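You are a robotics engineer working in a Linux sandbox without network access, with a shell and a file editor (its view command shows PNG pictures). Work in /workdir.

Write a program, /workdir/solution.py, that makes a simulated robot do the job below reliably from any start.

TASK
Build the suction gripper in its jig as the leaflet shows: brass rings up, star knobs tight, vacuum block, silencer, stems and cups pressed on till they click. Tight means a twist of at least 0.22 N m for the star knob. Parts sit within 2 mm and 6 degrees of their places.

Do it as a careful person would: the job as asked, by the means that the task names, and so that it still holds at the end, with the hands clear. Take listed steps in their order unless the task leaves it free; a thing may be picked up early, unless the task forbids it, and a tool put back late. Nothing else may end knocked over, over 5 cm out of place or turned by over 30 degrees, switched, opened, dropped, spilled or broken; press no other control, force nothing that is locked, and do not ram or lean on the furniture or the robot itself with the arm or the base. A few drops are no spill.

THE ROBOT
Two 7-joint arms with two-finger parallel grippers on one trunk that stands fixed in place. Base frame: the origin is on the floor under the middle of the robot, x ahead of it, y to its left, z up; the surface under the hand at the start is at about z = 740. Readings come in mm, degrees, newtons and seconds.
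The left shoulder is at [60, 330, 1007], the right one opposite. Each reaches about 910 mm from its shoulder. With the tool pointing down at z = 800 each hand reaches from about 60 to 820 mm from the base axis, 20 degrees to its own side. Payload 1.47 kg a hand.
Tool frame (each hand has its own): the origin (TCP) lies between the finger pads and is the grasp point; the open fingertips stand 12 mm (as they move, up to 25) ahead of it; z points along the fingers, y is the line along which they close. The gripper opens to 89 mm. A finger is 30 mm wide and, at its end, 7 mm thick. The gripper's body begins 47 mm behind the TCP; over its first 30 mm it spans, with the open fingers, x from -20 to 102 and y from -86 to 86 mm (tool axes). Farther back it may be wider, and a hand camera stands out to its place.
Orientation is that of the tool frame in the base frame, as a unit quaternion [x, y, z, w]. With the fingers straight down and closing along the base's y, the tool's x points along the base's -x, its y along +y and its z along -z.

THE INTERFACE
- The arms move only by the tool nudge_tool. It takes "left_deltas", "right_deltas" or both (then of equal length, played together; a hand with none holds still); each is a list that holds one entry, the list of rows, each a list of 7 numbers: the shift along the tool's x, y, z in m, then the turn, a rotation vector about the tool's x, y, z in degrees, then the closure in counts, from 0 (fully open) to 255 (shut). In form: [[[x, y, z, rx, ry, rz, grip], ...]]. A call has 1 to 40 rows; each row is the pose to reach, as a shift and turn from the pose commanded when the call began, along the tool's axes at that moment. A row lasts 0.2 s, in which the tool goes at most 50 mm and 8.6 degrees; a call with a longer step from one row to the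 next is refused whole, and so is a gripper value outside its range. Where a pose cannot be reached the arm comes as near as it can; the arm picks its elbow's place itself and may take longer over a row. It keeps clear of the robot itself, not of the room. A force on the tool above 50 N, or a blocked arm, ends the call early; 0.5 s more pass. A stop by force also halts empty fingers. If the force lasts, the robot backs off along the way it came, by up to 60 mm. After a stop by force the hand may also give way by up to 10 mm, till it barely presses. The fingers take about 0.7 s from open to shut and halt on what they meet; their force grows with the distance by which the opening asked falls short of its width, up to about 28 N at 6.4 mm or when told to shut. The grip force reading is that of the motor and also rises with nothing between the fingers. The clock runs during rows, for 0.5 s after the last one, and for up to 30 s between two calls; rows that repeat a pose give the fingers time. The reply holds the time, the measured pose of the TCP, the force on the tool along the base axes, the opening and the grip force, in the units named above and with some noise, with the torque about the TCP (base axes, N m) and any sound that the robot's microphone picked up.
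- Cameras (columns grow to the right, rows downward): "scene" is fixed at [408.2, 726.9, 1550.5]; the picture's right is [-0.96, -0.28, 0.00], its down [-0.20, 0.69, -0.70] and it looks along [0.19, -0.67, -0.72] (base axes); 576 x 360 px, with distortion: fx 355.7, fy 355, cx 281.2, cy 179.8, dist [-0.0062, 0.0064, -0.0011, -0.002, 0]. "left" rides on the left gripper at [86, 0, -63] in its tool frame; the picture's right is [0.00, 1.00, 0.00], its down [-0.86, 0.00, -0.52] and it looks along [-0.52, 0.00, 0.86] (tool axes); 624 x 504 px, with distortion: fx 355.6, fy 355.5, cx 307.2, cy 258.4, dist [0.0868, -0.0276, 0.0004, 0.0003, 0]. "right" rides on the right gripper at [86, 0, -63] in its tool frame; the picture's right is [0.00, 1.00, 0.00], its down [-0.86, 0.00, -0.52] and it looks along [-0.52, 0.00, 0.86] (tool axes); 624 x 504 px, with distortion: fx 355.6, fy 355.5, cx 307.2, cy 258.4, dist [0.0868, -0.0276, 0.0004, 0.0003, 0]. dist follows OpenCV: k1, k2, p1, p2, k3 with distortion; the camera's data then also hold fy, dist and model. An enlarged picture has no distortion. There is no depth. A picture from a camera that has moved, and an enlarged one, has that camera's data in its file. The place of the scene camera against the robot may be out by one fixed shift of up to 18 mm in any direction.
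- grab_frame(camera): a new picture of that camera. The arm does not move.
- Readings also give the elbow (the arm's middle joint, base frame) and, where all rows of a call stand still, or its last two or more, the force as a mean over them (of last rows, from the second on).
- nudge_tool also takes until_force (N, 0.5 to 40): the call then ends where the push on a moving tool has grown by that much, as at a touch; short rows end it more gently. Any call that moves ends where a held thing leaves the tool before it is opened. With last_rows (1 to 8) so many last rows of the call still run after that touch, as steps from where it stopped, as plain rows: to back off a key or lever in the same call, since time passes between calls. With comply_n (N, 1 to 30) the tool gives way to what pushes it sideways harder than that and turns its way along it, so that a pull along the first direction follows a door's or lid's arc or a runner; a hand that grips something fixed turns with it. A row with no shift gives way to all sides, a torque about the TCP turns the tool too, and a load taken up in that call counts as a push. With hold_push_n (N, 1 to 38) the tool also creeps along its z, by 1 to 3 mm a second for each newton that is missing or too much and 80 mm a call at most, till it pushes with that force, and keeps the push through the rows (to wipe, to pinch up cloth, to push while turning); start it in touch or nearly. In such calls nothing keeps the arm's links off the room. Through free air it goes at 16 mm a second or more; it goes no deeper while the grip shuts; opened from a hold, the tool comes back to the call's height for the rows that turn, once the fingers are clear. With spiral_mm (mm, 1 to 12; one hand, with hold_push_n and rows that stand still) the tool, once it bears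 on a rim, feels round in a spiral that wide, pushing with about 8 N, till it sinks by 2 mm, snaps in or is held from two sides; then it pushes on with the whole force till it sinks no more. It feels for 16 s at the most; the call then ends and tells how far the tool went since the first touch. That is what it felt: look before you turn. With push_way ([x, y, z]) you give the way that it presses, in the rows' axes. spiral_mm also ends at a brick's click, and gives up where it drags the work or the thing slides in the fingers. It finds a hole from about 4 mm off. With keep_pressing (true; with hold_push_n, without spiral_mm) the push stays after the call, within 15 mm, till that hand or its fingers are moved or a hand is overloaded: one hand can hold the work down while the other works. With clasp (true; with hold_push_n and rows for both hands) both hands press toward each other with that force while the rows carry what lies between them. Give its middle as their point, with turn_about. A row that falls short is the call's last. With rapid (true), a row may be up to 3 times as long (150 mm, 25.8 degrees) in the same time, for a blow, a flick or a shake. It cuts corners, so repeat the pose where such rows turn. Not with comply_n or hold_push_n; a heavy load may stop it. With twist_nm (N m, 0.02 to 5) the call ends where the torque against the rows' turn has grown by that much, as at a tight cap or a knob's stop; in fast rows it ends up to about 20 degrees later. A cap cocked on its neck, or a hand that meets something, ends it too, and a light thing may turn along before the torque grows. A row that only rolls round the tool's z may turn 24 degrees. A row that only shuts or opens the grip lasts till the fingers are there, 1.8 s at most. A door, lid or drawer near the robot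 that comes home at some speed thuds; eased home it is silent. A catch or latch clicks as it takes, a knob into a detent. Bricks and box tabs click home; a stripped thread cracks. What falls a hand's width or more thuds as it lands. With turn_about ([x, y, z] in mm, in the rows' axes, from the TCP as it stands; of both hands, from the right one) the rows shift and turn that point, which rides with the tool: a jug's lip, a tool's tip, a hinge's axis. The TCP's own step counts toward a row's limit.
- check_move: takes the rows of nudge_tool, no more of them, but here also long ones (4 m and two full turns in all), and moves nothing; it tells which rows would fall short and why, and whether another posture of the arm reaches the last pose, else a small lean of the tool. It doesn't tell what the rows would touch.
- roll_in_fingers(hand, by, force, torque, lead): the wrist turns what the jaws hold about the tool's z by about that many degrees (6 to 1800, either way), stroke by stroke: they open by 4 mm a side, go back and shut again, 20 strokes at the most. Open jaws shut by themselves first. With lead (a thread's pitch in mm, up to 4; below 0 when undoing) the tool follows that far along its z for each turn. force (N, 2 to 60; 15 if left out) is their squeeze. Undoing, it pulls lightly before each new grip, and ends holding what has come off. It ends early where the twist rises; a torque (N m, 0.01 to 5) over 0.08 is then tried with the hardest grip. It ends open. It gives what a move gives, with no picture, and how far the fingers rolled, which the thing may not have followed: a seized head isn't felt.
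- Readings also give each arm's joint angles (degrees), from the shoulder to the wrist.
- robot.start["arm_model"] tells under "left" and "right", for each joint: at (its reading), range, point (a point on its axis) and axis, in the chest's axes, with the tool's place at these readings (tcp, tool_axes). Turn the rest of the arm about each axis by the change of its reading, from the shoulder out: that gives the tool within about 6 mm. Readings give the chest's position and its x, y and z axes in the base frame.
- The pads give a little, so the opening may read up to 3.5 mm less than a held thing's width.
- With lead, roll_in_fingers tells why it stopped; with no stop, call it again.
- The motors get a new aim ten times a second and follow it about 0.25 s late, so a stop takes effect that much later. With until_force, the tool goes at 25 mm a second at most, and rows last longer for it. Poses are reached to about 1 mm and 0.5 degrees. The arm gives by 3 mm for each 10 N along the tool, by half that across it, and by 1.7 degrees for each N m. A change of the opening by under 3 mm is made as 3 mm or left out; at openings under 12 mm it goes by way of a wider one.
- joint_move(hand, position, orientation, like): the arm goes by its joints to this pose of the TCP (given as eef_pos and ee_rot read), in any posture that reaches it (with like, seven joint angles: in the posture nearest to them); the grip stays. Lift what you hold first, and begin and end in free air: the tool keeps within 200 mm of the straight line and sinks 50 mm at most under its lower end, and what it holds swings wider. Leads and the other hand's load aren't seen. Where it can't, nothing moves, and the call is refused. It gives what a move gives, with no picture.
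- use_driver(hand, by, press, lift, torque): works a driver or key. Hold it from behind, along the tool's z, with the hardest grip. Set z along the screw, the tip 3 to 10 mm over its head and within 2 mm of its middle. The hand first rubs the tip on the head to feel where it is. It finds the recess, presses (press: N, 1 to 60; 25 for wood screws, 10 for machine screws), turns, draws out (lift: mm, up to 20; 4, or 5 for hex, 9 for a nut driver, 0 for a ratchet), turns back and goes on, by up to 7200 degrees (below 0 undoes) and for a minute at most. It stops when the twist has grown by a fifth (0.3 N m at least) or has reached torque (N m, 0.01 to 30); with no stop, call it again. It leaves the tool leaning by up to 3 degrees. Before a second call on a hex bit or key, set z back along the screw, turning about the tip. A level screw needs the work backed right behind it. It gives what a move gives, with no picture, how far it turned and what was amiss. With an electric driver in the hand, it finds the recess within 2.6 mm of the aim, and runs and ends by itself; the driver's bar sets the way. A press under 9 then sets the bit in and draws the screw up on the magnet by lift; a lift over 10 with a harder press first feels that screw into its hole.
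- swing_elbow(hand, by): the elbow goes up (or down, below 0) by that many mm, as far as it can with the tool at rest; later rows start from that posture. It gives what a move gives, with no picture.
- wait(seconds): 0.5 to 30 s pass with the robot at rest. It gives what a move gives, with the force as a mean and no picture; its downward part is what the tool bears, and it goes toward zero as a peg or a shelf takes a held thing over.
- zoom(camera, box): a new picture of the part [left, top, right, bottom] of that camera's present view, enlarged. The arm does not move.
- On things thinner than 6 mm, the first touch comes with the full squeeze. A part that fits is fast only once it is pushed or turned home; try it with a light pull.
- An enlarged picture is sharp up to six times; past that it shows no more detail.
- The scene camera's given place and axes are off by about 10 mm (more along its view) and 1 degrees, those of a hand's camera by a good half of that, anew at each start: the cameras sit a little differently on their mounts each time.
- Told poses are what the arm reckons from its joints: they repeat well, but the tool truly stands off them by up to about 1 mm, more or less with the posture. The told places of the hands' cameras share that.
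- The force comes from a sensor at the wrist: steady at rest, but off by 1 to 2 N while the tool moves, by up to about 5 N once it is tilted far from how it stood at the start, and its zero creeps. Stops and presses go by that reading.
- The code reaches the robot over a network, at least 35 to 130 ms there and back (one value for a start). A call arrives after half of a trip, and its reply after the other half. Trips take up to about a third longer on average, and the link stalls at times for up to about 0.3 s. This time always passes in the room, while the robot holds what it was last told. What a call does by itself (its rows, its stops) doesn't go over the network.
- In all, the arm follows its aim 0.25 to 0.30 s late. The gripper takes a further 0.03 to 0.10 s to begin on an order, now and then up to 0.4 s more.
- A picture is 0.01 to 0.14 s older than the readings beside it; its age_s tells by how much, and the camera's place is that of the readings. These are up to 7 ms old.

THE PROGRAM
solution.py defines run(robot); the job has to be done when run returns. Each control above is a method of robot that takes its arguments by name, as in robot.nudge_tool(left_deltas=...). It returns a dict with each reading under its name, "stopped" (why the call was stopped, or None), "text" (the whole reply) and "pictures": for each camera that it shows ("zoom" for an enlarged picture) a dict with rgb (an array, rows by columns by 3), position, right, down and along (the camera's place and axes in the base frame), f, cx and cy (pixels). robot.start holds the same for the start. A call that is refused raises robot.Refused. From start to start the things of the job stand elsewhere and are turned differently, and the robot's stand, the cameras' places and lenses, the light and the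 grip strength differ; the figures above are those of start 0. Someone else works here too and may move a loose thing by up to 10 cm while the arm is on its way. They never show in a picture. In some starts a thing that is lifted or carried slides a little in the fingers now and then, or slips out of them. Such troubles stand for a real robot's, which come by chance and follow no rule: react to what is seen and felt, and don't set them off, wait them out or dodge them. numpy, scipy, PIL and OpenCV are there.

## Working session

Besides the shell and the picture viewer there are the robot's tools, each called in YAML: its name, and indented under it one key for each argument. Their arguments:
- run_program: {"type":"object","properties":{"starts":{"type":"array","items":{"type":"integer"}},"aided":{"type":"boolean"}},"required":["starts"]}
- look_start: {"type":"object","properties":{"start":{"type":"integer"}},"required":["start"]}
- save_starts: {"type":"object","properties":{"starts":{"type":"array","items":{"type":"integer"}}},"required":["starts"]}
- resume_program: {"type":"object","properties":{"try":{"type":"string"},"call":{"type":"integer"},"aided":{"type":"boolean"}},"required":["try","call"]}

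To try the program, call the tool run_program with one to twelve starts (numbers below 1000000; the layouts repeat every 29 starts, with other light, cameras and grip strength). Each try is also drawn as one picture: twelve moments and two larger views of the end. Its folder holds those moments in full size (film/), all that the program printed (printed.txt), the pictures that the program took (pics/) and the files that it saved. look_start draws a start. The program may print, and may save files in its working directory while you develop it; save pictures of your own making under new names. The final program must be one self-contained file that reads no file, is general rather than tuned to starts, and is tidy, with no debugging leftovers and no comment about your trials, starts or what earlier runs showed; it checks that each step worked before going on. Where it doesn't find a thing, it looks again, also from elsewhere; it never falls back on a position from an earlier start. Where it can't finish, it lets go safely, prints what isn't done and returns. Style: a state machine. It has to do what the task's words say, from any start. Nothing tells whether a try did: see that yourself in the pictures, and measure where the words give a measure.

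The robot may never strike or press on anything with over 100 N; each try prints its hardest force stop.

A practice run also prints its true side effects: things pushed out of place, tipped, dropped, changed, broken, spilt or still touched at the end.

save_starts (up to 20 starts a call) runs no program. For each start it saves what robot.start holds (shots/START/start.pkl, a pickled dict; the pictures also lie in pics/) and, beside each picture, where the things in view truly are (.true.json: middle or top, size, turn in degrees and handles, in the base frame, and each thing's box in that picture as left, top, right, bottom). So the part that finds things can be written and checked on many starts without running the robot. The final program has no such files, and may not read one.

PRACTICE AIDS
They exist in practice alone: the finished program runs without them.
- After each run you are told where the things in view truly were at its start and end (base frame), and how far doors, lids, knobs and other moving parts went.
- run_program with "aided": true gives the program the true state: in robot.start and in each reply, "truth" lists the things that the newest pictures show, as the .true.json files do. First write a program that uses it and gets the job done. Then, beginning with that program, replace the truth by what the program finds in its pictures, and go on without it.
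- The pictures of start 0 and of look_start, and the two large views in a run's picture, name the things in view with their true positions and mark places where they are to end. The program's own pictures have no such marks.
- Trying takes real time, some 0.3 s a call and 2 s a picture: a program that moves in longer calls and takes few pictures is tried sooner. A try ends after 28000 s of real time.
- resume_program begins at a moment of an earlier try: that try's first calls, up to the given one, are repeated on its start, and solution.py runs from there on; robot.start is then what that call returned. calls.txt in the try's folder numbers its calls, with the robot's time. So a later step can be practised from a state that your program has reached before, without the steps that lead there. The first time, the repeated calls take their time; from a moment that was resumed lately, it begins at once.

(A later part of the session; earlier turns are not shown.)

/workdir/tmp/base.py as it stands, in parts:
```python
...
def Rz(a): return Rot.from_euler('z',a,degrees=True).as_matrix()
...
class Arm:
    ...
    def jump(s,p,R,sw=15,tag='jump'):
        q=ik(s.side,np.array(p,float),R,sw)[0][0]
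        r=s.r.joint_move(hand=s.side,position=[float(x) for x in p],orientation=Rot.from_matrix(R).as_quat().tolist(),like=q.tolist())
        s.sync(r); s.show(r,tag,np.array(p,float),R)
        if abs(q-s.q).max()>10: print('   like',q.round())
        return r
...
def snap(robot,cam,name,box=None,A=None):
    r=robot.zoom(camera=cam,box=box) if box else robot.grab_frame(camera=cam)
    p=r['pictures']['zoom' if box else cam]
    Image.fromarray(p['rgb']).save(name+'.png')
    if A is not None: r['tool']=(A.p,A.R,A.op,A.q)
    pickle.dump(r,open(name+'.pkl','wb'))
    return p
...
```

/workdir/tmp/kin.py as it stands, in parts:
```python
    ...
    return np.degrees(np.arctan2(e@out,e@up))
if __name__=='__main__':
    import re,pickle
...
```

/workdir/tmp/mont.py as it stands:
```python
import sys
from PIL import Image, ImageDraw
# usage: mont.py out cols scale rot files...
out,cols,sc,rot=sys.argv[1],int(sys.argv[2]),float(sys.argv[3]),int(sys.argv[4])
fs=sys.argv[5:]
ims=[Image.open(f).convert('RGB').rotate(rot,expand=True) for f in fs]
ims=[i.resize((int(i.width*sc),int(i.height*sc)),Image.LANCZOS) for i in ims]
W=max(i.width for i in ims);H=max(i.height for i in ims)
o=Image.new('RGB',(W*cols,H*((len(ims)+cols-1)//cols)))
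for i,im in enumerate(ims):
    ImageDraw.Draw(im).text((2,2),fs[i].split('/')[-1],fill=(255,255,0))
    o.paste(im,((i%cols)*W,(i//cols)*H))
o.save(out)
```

```bash
cd /workdir/runs/007_start1; sed -e 's/F \[.*op/op/' printed.txt | cut -c1-230 | head -44; python3 ../../tmp/mont.py ../../tmp/m.png 4 0.75 180 grip0_0.png grip0_255.png grip-90_0.png grip-90_128.png grip-90_200.png grip-90_255.png gripfull0_0.png gripfull-90_0.png own0.png own128.png own200.png own255.png
```

```text
2.5 r jump [ 300.2 -449.7 1050.1] err [0.2 0.3 0.1] [-0.1  0.2  0.1] op 88.9 0.0 J [  -8  -43  -13  138   -9   84 -106] sw 16
5.1 l jump [472.3  50.1 950.2] err [0.3 0.1 0.2] [ 0.  -0.1 -0.1] op 88.9 0.1 J [ -28   15   68  112  -16   63 -124] sw 15
6.2 l  [471.5  50.  950. ] err [-0.5  0.   0. ] [-0.1 -0.  -0.1] op 88.9 0.0 J [ -28   15   68  112  -15   63 -124] sw 15
9.0 l jump [471.9  50.3 950. ] err [-0.1  0.3  0. ] [-0.1 -0.1  0.2] op 88.9 0.1 J [-29  15  68 112 -16  64 -44] sw 16
10.1 l  [472.5  49.1 950.1] err [ 0.5 -0.9  0.1] [ 0.2  0.2 -0.2] op 88.9 0.0 J [-29  15  68 112 -16  63 -44] sw 16
12.8 l jump [472.   49.8 950.1] err [ 0.  -0.2  0.1] [ 0.   0.  -0.2] op 88.9 0.1 J [-26  14  64 112 -14  63  34] sw 13
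13.9 l  [472.   49.7 950.2] err [ 0.  -0.3  0.2] [0.  0.  0.4] op 88.9 0.2 J [-26  14  64 112 -14  63  34] sw 13
16.6 l jump [471.7  49.3 950.4] err [-0.3 -0.7  0.4] [-0.2  0.  -0. ] op 88.9 0.0 J [-25  13  63 112 -13  63 114] sw 13
17.7 l  [472.3  50.8 950.2] err [0.3 0.8 0.2] [-0.2  0.   0.1] op 88.9 0.1 J [-25  13  63 112 -13  62 114] sw 12
24.5 l jump [471.7  49.9 950.3] err [-0.3 -0.1  0.3] [-0.1  0.1  0.1] op 88.9 0.1 J [ -29   16   68  112  -16   63 -174] sw 16
25.6 l  [472.2  49.9 949.8] err [ 0.2 -0.1 -0.2] [ 0.   0.1 -0. ] op 88.9 0.1 J [ -27   15   66  112  -15   63 -175] sw 15
32.7 l jump [405.1 166.  983.7] err [ 0.3 -0.3  0.4] [ 0.   0.  -0.2] op 88.9 0.0 J [ 37 -38 -20 157  19  34 124] sw 15
33.7 l  [404.5 167.1 982.6] err [-0.3  0.8 -0.7] [ 0.2 -0.  -0. ] op 88.9 0.1 J [ 37 -38 -20 157  19  34 124] sw 15
36.7 l jump [524.8 193.9 971.4] err [ 0.4 -0.1  0.7] [-0.1  0.1  0. ] op 88.9 0.0 J [-48  18  53 108  26  74  65] sw 15
37.8 l  [523.9 194.2 970.2] err [-0.5  0.2 -0.5] [-0.1  0.1 -0.1] op 88.9 0.1 J [-48  17  53 108  26  74  65] sw 15
42.1 l jump [401.2  84.1 992.8] err [ 0.1  0.1 -0.1] [0.1 0.1 0.1] op 88.9 0.1 J [113  -8 -72 114  -9  79 174] sw 9
43.2 l  [401.   84.1 992.8] err [-0.1  0.1 -0.1] [-0.3 -0.1 -0. ] op 88.9 0.0 J [112  -9 -71 114 -10  79 174] sw 10
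45.8 l jump [311.2  92.  993.2] err [0.2 0.1 0.3] [-0.  -0.2 -0.1] op 88.9 0.1 J [ 74 -27 -21 137 -20  71 103] sw 13
46.9 l  [311.1  91.8 993.2] err [ 0.1 -0.1  0.3] [-0.2  0.3 -0.2] op 88.9 0.1 J [ 74 -27 -21 137 -21  71 103] sw 12
50.1 l jump [472.4 226.7 950.4] err [ 0.6 -0.1  0.2] [ 0.2 -0.2  0. ] op 88.9 0.0 J [-32  23  36 100  17  95  42] sw 14
51.2 l  [471.2 227.  949.6] err [-0.6  0.2 -0.6] [0.  0.3 0. ] op 88.9 0.0 J [-32  23  36 101  17  94  42] sw 14
53.9 l jump [319.1 182.5 993. ] err [0.2 0.5 0.1] [0.1 0.3 0.3] op 88.9 0.0 J [ 42 -46 -13 152  -7  63 -15] sw 14
54.9 l  [318.5 180.9 992.7] err [-0.4 -1.1 -0.2] [-0.2 -0.4 -0.5] op 88.9 0.0 J [ 42 -45 -12 151  -6  64 -14] sw 13
58.3 r jump [ 450.2 -119.6  950.3] err [0.2 0.4 0.3] [ 0.1  0.  -0.2] op 88.9 0.2 J [ 102  -12  -70  124  -13   61 -141] sw 13
61.2 l jump [ 449.9   92.8 1145.2] err [-0.1 -0.4 -0.3] [-0.3  0.  -0.1] op 88.9 0.0 J [ 48 -21 -33 122  46  66  89] sw 15
62.3 l  [ 449.9   93.  1146.3] err [-0.1 -0.2  0.8] [ 0.2 -0.   0.3] op 88.9 0.0 J [ 48 -21 -33 122  46  67  89] sw 15
63.4 r  [ 450.1 -119.9  950.2] err [0.1 0.1 0.2] [0.1 0.  0.3] op 88.9 0.0 J [ 102  -12  -70  124  -13   61 -141] sw 13
64.8 r  [ 449.2 -120.7  949.1] err [-0.8 -0.7 -0.9] [-0.5  0.2 -0.2] op 88.9 0.1 J [ 102  -13  -70  124  -13   61 -141] sw 14
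67.0 r  [ 450.7 -119.7  949.9] err [ 0.7  0.3 -0.1] [0.1 0.  0.3] op 0.0 22.9 J [ 102  -12  -70  124  -13   61 -141] sw 13
71.0 r  [ 450.  -119.9  950.7] err [0.  0.1 0.7] [-0.3 -0.2 -0.3] op 0.0 22.6 J [ 85  -7 -55 124  -7  60 -56] sw 7
72.5 r  [ 449.9 -120.5  949.5] err [-0.1 -0.5 -0.5] [0.3 0.  0.2] op 88.9 0.1 J [ 85  -7 -55 124  -6  60 -57] sw 6
74.7 r  [ 449.8 -119.6  950. ] err [-0.2  0.4  0. ] [-0.2  0.2 -0.3] op 44.3 0.0 J [ 88  -8 -58 124  -8  60 -56] sw 8
76.5 r  [ 449.8 -120.5  949.9] err [-0.2 -0.5 -0.1] [-0.2  0.1  0.2] op 19.4 0.1 J [ 88  -8 -58 124  -8  60 -55] sw 8
78.3 r  [ 450.6 -120.2  950.5] err [ 0.6 -0.2  0.5] [0.3 0.  0.2] op 0.0 22.8 J [ 88  -7 -58 124  -7  60 -56] sw 7
81.1 r  [ 450.6 -120.2  950.6] err [0.  0.  0.1] [0. 0. 0.] op 88.9 0.1 J [ 88  -7 -58 124  -7  60 -56] sw 7
83.4 r  [ 450.6 -120.2  950.6] err [0. 0. 0.] [0. 0. 0.] op 68.0 0.1 J [ 88  -7 -58 124  -7  60 -56] sw 7
85.4 r  [ 450.6 -120.2  950.6] err [0. 0. 0.] [0. 0. 0.] op 43.9 0.0 J [ 88  -7 -58 124  -7  60 -56] sw 7
87.4 r  [ 450.6 -120.2  950.6] err [0. 0. 0.] [0. 0. 0.] op 29.9 0.1 J [ 88  -7 -58 124  -7  60 -56] sw 7
89.9 r  [ 450.6 -120.2  950.6] err [0. 0. 0.] [0. 0. 0.] op 18.7 0.0 J [ 88  -7 -58 124  -7  60 -56] sw 7
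91.9 r  [ 450.6 -120.2  950.6] err [0. 0. 0.] [0. 0. 0.] op 7.9 0.0 J [ 88  -7 -58 124  -7  60 -56] sw 7
94.4 r  [ 450.6 -120.2  950.6] err [0. 0. 0.] [0. 0. 0.] op 0.0 22.0 J [ 88  -7 -58 124  -7  60 -56] sw 7
97.4 r  [ 600.2 -400.1  800.5] err [ 0.2 -0.1  0.5] [ 0.1 -0.3 -0.3] op 0.0 22.0 J [  34   37  -46  109   34   49 -150] sw -26
100.3 r  [500.8 -49.4 851. ] err [0.8 0.6 1. ] [-0.2 -0.  -0.1] op 0.0 22.0 J [  77   26  -48  113   25   51 -105] sw -19
102.6 r  [ 319.5 -199.2  800.7] err [-0.5  0.8  0.7] [-0.1  0.1  0.4] op 0.0 22.0 J [ 73 -22 -53 163 -32  35 -70] sw 18
```

View /workdir/tmp/m.png

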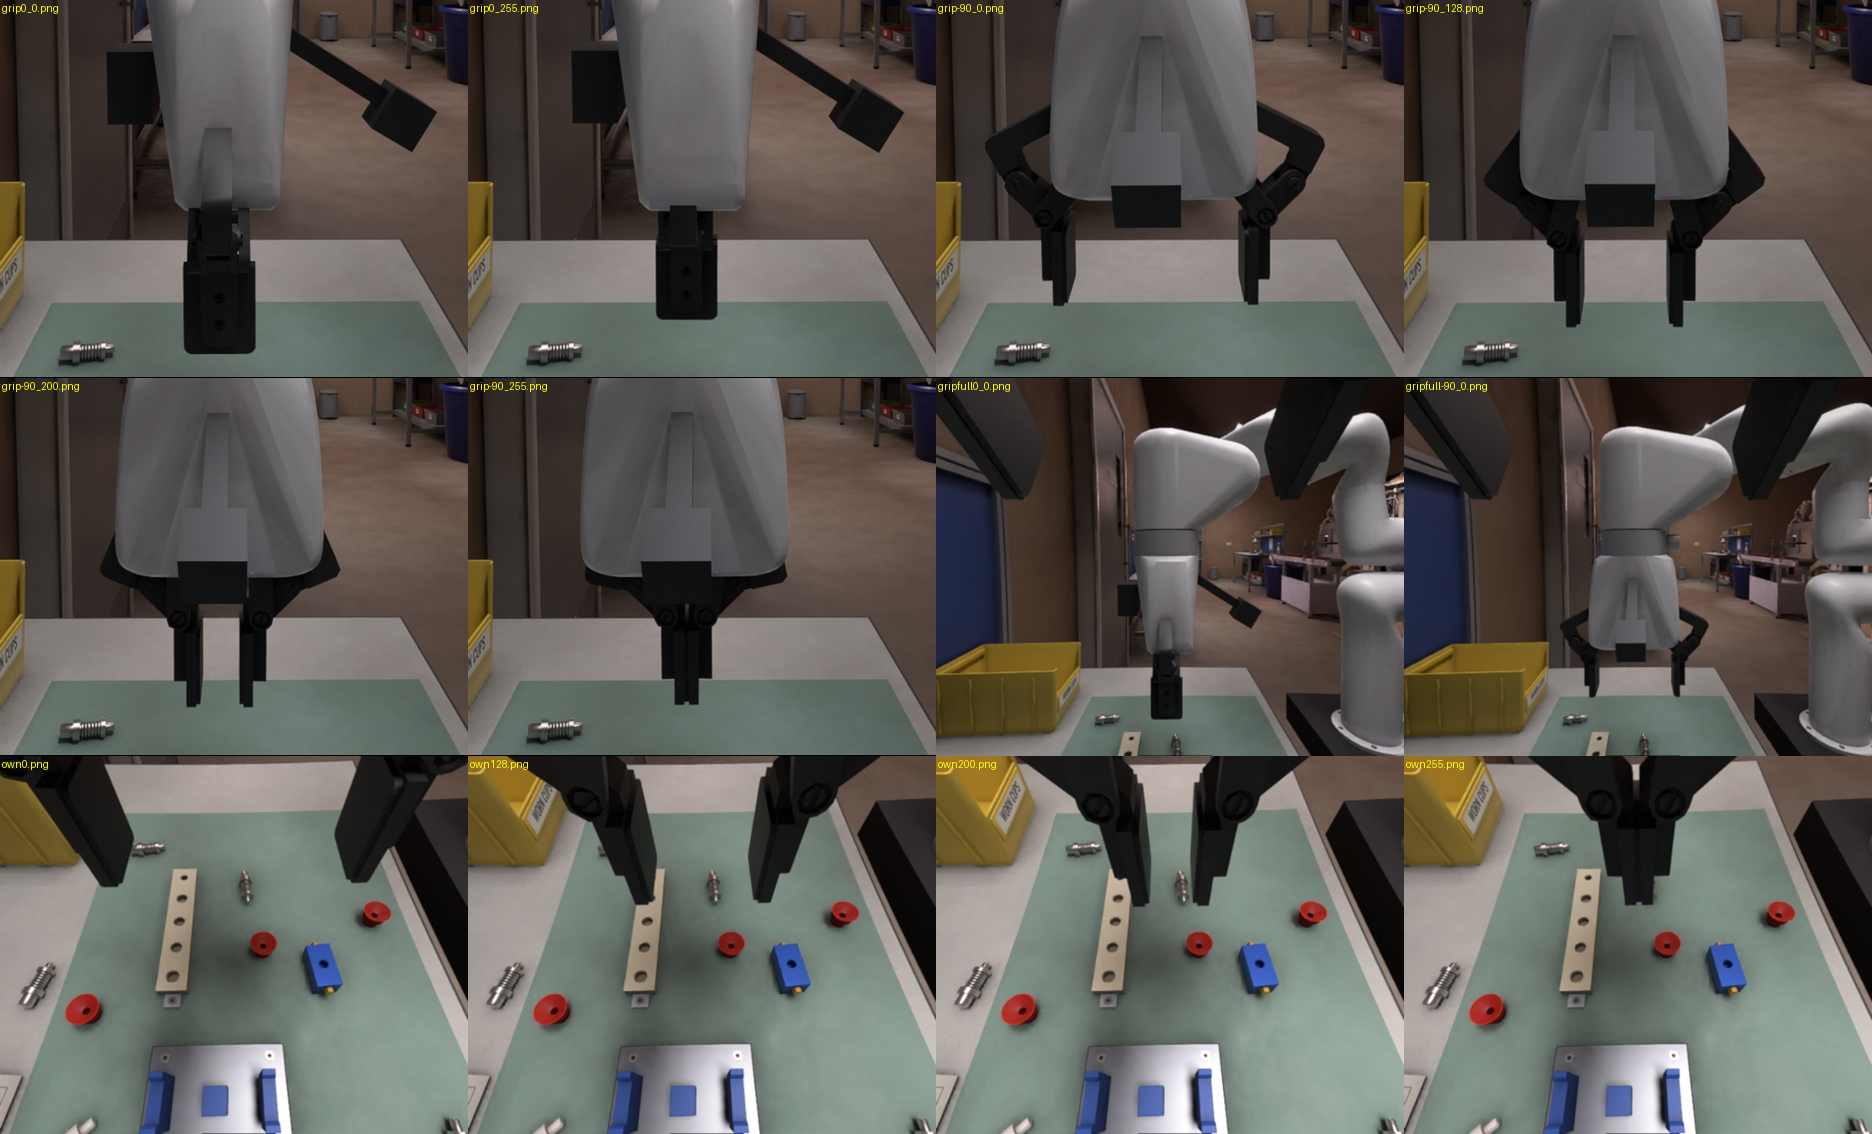

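```bash
cd /workdir; cat > tmp/rect.py <<'EOF'
import sys; sys.path.insert(0,'/workdir/tmp')
from base import *
import cv2
def load(f):
    r=pickle.load(open(f,'rb')); p=list(r['pictures'].values())[0]; p['tool']=r.get('tool'); p['truth']=r.get('truth'); return p
def projd(p,X):
    d=X-p['position']; z=d@p['along']; x=d@p['right']/z; y=d@p['down']/z
    if 'dist' in p:
        k1,k2,p1,p2,k3=p['dist']; r2=x*x+y*y
        k=1+k1*r2+k2*r2*r2
        x,y=x*k+2*p1*x*y+p2*(r2+2*x*x),y*k+p1*(r2+2*y*y)+2*p2*x*y
    return np.stack([p['cx']+p['f']*x,p['cy']+p.get('fy',p['f'])*y],-1)
def rect(p,O,a,b,ra,rb,sc=3,grid=10,gain=1.,gamma=1.):
    A=np.arange(ra[0],ra[1],1/sc);B=np.arange(rb[0],rb[1],1/sc)
    X=np.array(O,float)+A[None,:,None]*np.array(a)+B[:,None,None]*np.array(b)
    uv=projd(p,X).astype(np.float32)
    im=cv2.remap(p['rgb'],uv[...,0],uv[...,1],cv2.INTER_CUBIC)
    im=np.clip(255*(im/255.*gain)**gamma,0,255).astype(np.uint8)
    ov=im.copy()
    for v in range(int(np.ceil(ra[0]/grid))*grid,int(ra[1]),grid):
        x=int(round((v-ra[0])*sc)); cv2.line(ov,(x,0),(x,im.shape[0]),(255,255,0),1)
    for v in range(int(np.ceil(rb[0]/grid))*grid,int(rb[1]),grid):
        y=int(round((v-rb[0])*sc)); cv2.line(ov,(0,y),(im.shape[1],y),(255,255,0),1)
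    im=cv2.addWeighted(im,.75,ov,.25,0)
    st=grid*(2 if grid*sc<35 else 1)
    for v in range(int(np.ceil(ra[0]/st))*st,int(ra[1]),st): cv2.putText(im,str(v),(int((v-ra[0])*sc)-6,10),0,.35,(0,255,255),1)
    for v in range(int(np.ceil(rb[0]/st))*st,int(rb[1]),st): cv2.putText(im,str(v),(0,int((v-rb[0])*sc)+4),0,.35,(0,255,255),1)
    return im
def save(ims,cols,f='/workdir/tmp/m.png'):
    H=max(i.shape[0] for i in ims);W=max(i.shape[1] for i in ims)
    o=np.zeros((H*((len(ims)+cols-1)//cols),W*cols,3),np.uint8)
    for k,i in enumerate(ims): o[k//cols*H:k//cols*H+i.shape[0],k%cols*W:k%cols*W+i.shape[1]]=i
    Image.fromarray(o).save(f)
EOF
python3 -c "
import sys; sys.path.insert(0,'tmp')
from rect import *
D='runs/007_start1/'
ims=[]
for n,off in (('grip-90_0',15),('grip-90_128',15),('grip-90_200',15)):
    P,R,op=pickle.load(open(D+n+'.pose','rb'))
    ims.append(rect(load(D+n+'.pkl'),P+R[:,0]*off,R[:,1],R[:,2],(-100,100),(-130,40),gamma=.6))
P,R,op=pickle.load(open(D+'grip0_255.pose','rb'))
ims.append(rect(load(D+'grip0_255.pkl'),P+R[:,1]*10,R[:,0],R[:,2],(-80,120),(-130,40),gamma=.6))
ims.append(rect(load(D+'gripfull0_255.pkl'),P+R[:,1]*0,R[:,0],R[:,2],(-120,280),(-300,40),sc=1.5,grid=20,gamma=.6))
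P,R,op=pickle.load(open(D+'grip-90_0.pose','rb'))
ims.append(rect(load(D+'gripfull-90_0.pkl'),P+R[:,1]*0,R[:,1],R[:,2],(-200,200),(-300,40),sc=1.5,grid=20,gamma=.6))
save(ims,3)
"
```

```text
(no output)
```

View /workdir/tmp/m.png

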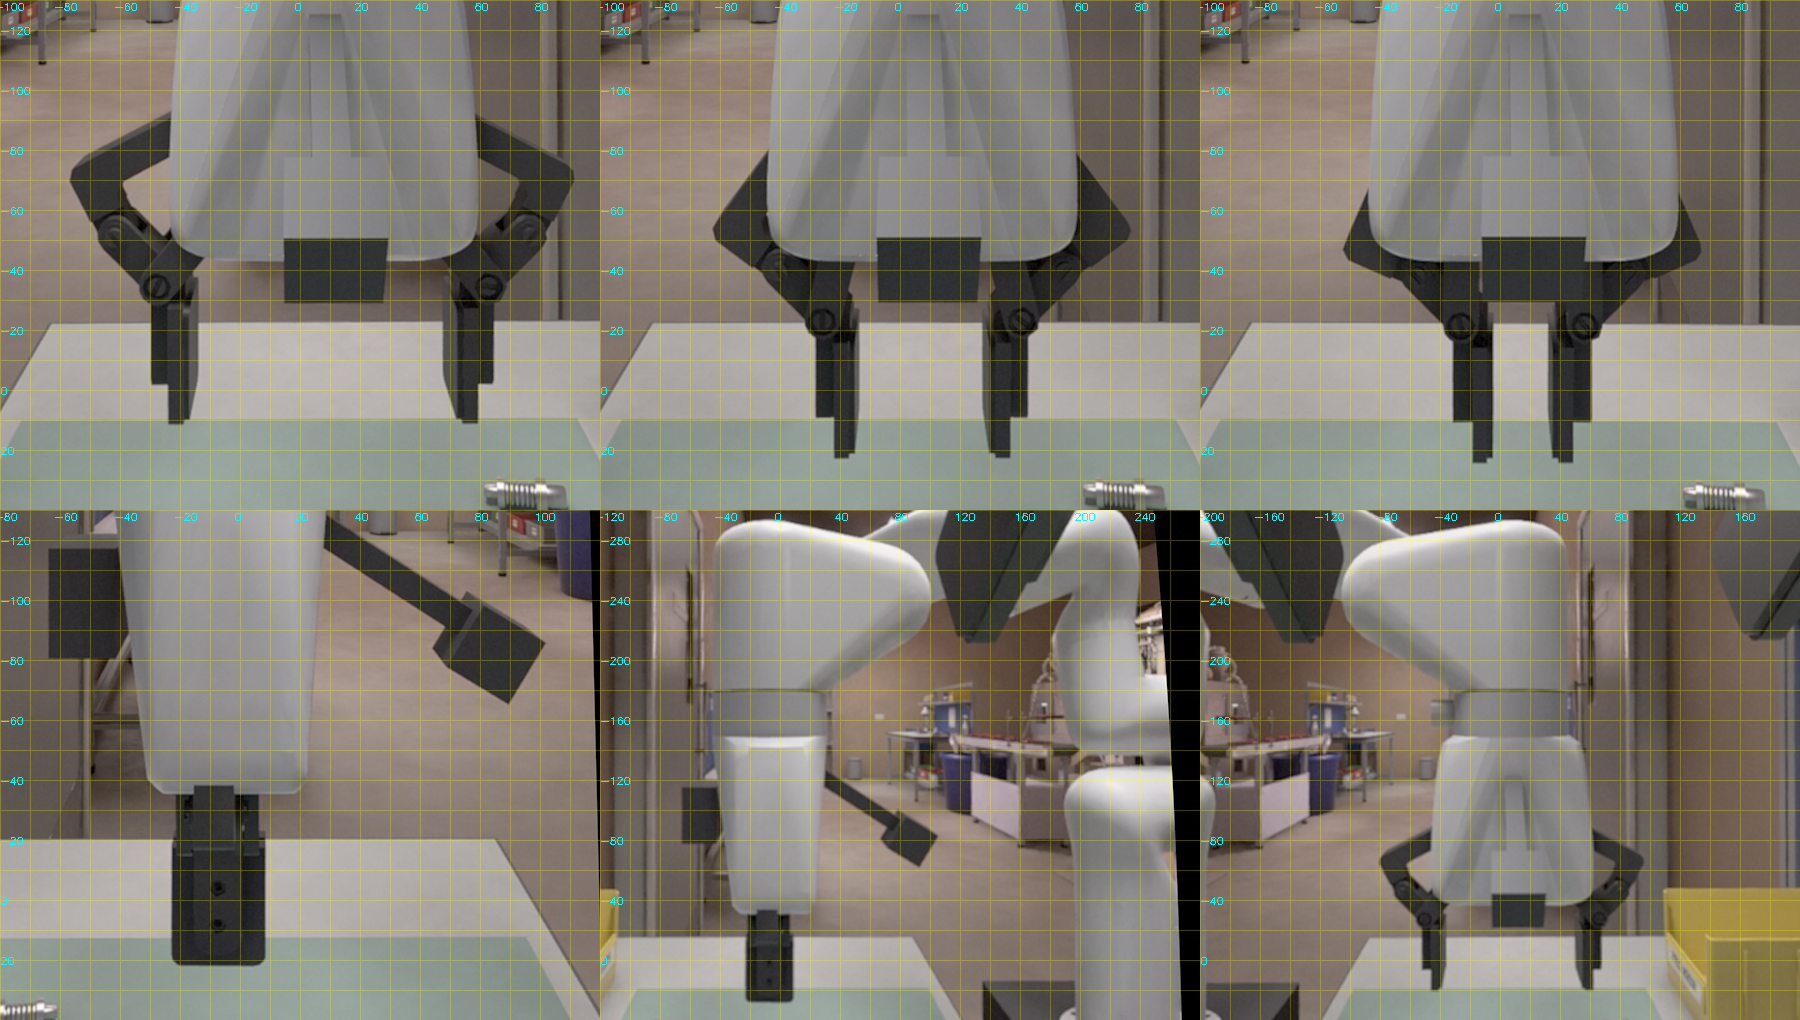

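```bash
cd /workdir/runs/007_start1; python3 ../../tmp/mont.py ../../tmp/m.png 3 1 180 jigL10.png jigL90.png jigL250.png jigLs300.png jigLs250.png beam220_45.png beam310_-10.png beam220_-10.png beam130_-10.png
```

```text
(no output)
```

View /workdir/tmp/m.png

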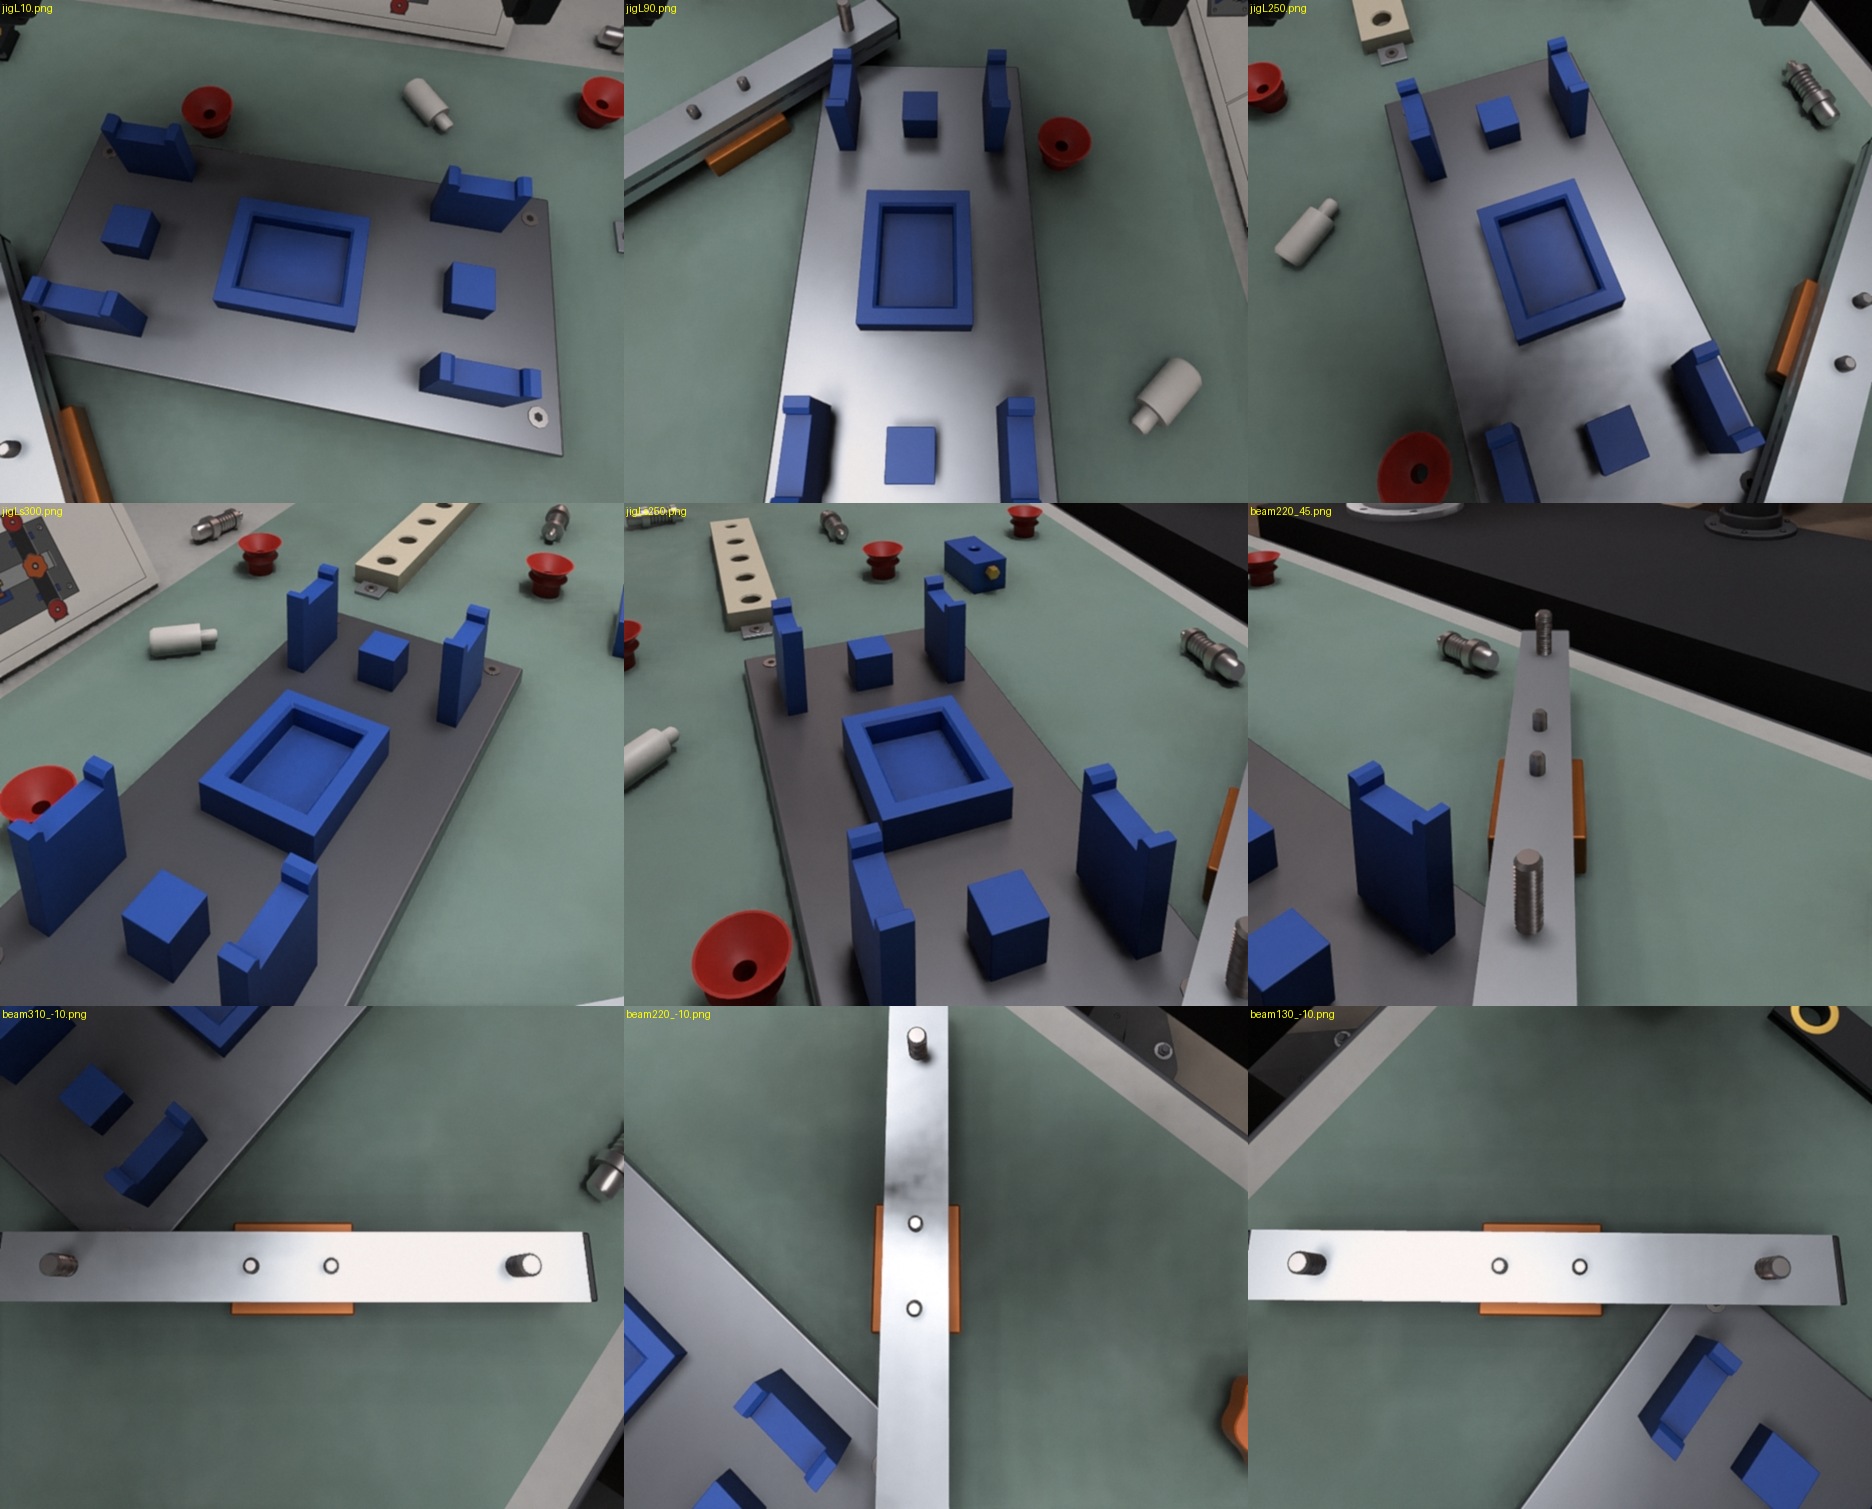

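```bash
cd /workdir; cat > tmp/ba0.py <<'EOF'
import sys; sys.path.insert(0,'/workdir/tmp')
from rect import *
from scipy.optimize import least_squares
D='runs/007_start1/'
obs={'jigL10':dict(A=(241,198),B=(371,218),C=(354,326),D=(214,299),P1=(548,201),P2=(563,455),c1=(447,262),c2=(496,267),c3=(495,312),c4=(444,305),f1=(541,371),f2=(531,179)),
'jigL90':dict(A=(345,191),D=(243,191),B=(349,324),C=(232,323),c2=(311,484),c1=(311,428),c4=(263,427),c3=(261,483)),
'jigL250':dict(B=(229,211),C=(326,179),D=(377,298),A=(272,341),P1=(137,104),c2=(229,108),c3=(261,97),c4=(273,126),c1=(239,136)),
'jigLs300':dict(B=(289,185),C=(390,227),D=(314,333),A=(200,280),P2=(522,165),c2=(376,127),c3=(409,136),c4=(392,158),c1=(358,148),f1=(489,106)),
'jigLs250':dict(B=(218,214),C=(328,192),D=(388,286),P1=(121,156),c2=(223,138),c3=(262,133),c4=(270,155),c1=(229,160),f2=(147,98))}
P={k:load(D+k+'.pkl') for k in obs}
for k,p in P.items():
    t,R=p['tool'][:2]; print(R.T@(p['position']-t),R.T@p['along'],p['rgb'].shape)
names=sorted({n for o in obs.values() for n in o})
def corr(p,c):
    p=dict(p); A=np.array([p['right'],p['down'],p['along']]).T
    p['position']=p['position']+A@c[:3]; A=A@Rot.from_rotvec(c[3:6],degrees=True).as_matrix()
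    p['right'],p['down'],p['along']=A.T; return p
def res(x):
    out=[]
    for k,o in obs.items():
        p=corr(P[k],x[:6]); h,w=p['rgb'].shape[:2]
        for n,uv in o.items():
            i=names.index(n); out+=list(projd(p,x[6+3*i:9+3*i])-[w-1-uv[0],h-1-uv[1]])
    return np.r_[out,x[:3]/5,x[3:6]/.5]
if __name__=='__main__':
    s=least_squares(res,np.r_[np.zeros(6),np.tile([472,50,760],len(names))],loss='soft_l1')
    print(s.x[:6],np.sqrt(np.mean(s.fun**2)))
    X=s.x[6:].reshape(-1,3); c=X[:4].mean(0); c[2]=740; print(c)
    for n,x in zip(names,X): print(n,x-c)
    ims=[]
    p=corr(P['jigL10'],s.x)
    for z in (750,762,790): ims.append(rect(p,[c[0],c[1],z],[0,-1,0],[-1,0,0],(-20,140),(-70,70),sc=4,gamma=.7))
    p=corr(P['jigLs300'],s.x)
    ims.append(rect(p,c+[-43,0,0],[0,-1,0],[0,0,-1],(-130,30),(-80,20),sc=4,gamma=.7))
    ims.append(rect(p,c+[43,0,0],[0,-1,0],[0,0,-1],(-130,30),(-80,20),sc=4,gamma=.7))
    p=corr(load(D+'beam310_-10.pkl'),s.x); a=Rz(-140)
    ims.append(rect(p,[360,133,774],a[:,0],a[:,1],(-30,130),(-30,30),sc=4,gamma=1))
    save(ims,3)
EOF
python3 tmp/ba0.py
```

```text
[ 86.33  -1.05 -64.52] [-0.52  0.    0.86] (503, 624, 3)
[ 86.89  -0.44 -64.85] [-0.52  0.    0.86] (503, 624, 3)
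[ 85.14   0.54 -64.46] [-0.52 -0.    0.86] (503, 624, 3)
[ 84.45  -0.54 -64.  ] [-0.51  0.    0.86] (503, 624, 3)
[ 84.72   0.75 -63.51] [-0.51 -0.    0.86] (503, 624, 3)
[-6.95  1.68 -1.7   0.08 -0.09  0.33] 2.1428270317415636
[469.95  49.56 740.  ]
A [26.97 34.38 25.61]
B [ 27.11 -34.72  26.28]
C [-27.41 -33.84  25.49]
D [-26.66  34.18  25.37]
P1 [  61.75 -132.97    8.93]
P2 [ -62.63 -131.77    8.66]
c1 [ 10.05 -76.66  27.43]
c2 [  9.65 -96.9   29.48]
c3 [-10.58 -96.61  29.1 ]
c4 [-10.63 -76.14  26.72]
f1 [ -38.11 -107.8    51.76]
f2 [  47.17 -106.43   55.59]
```

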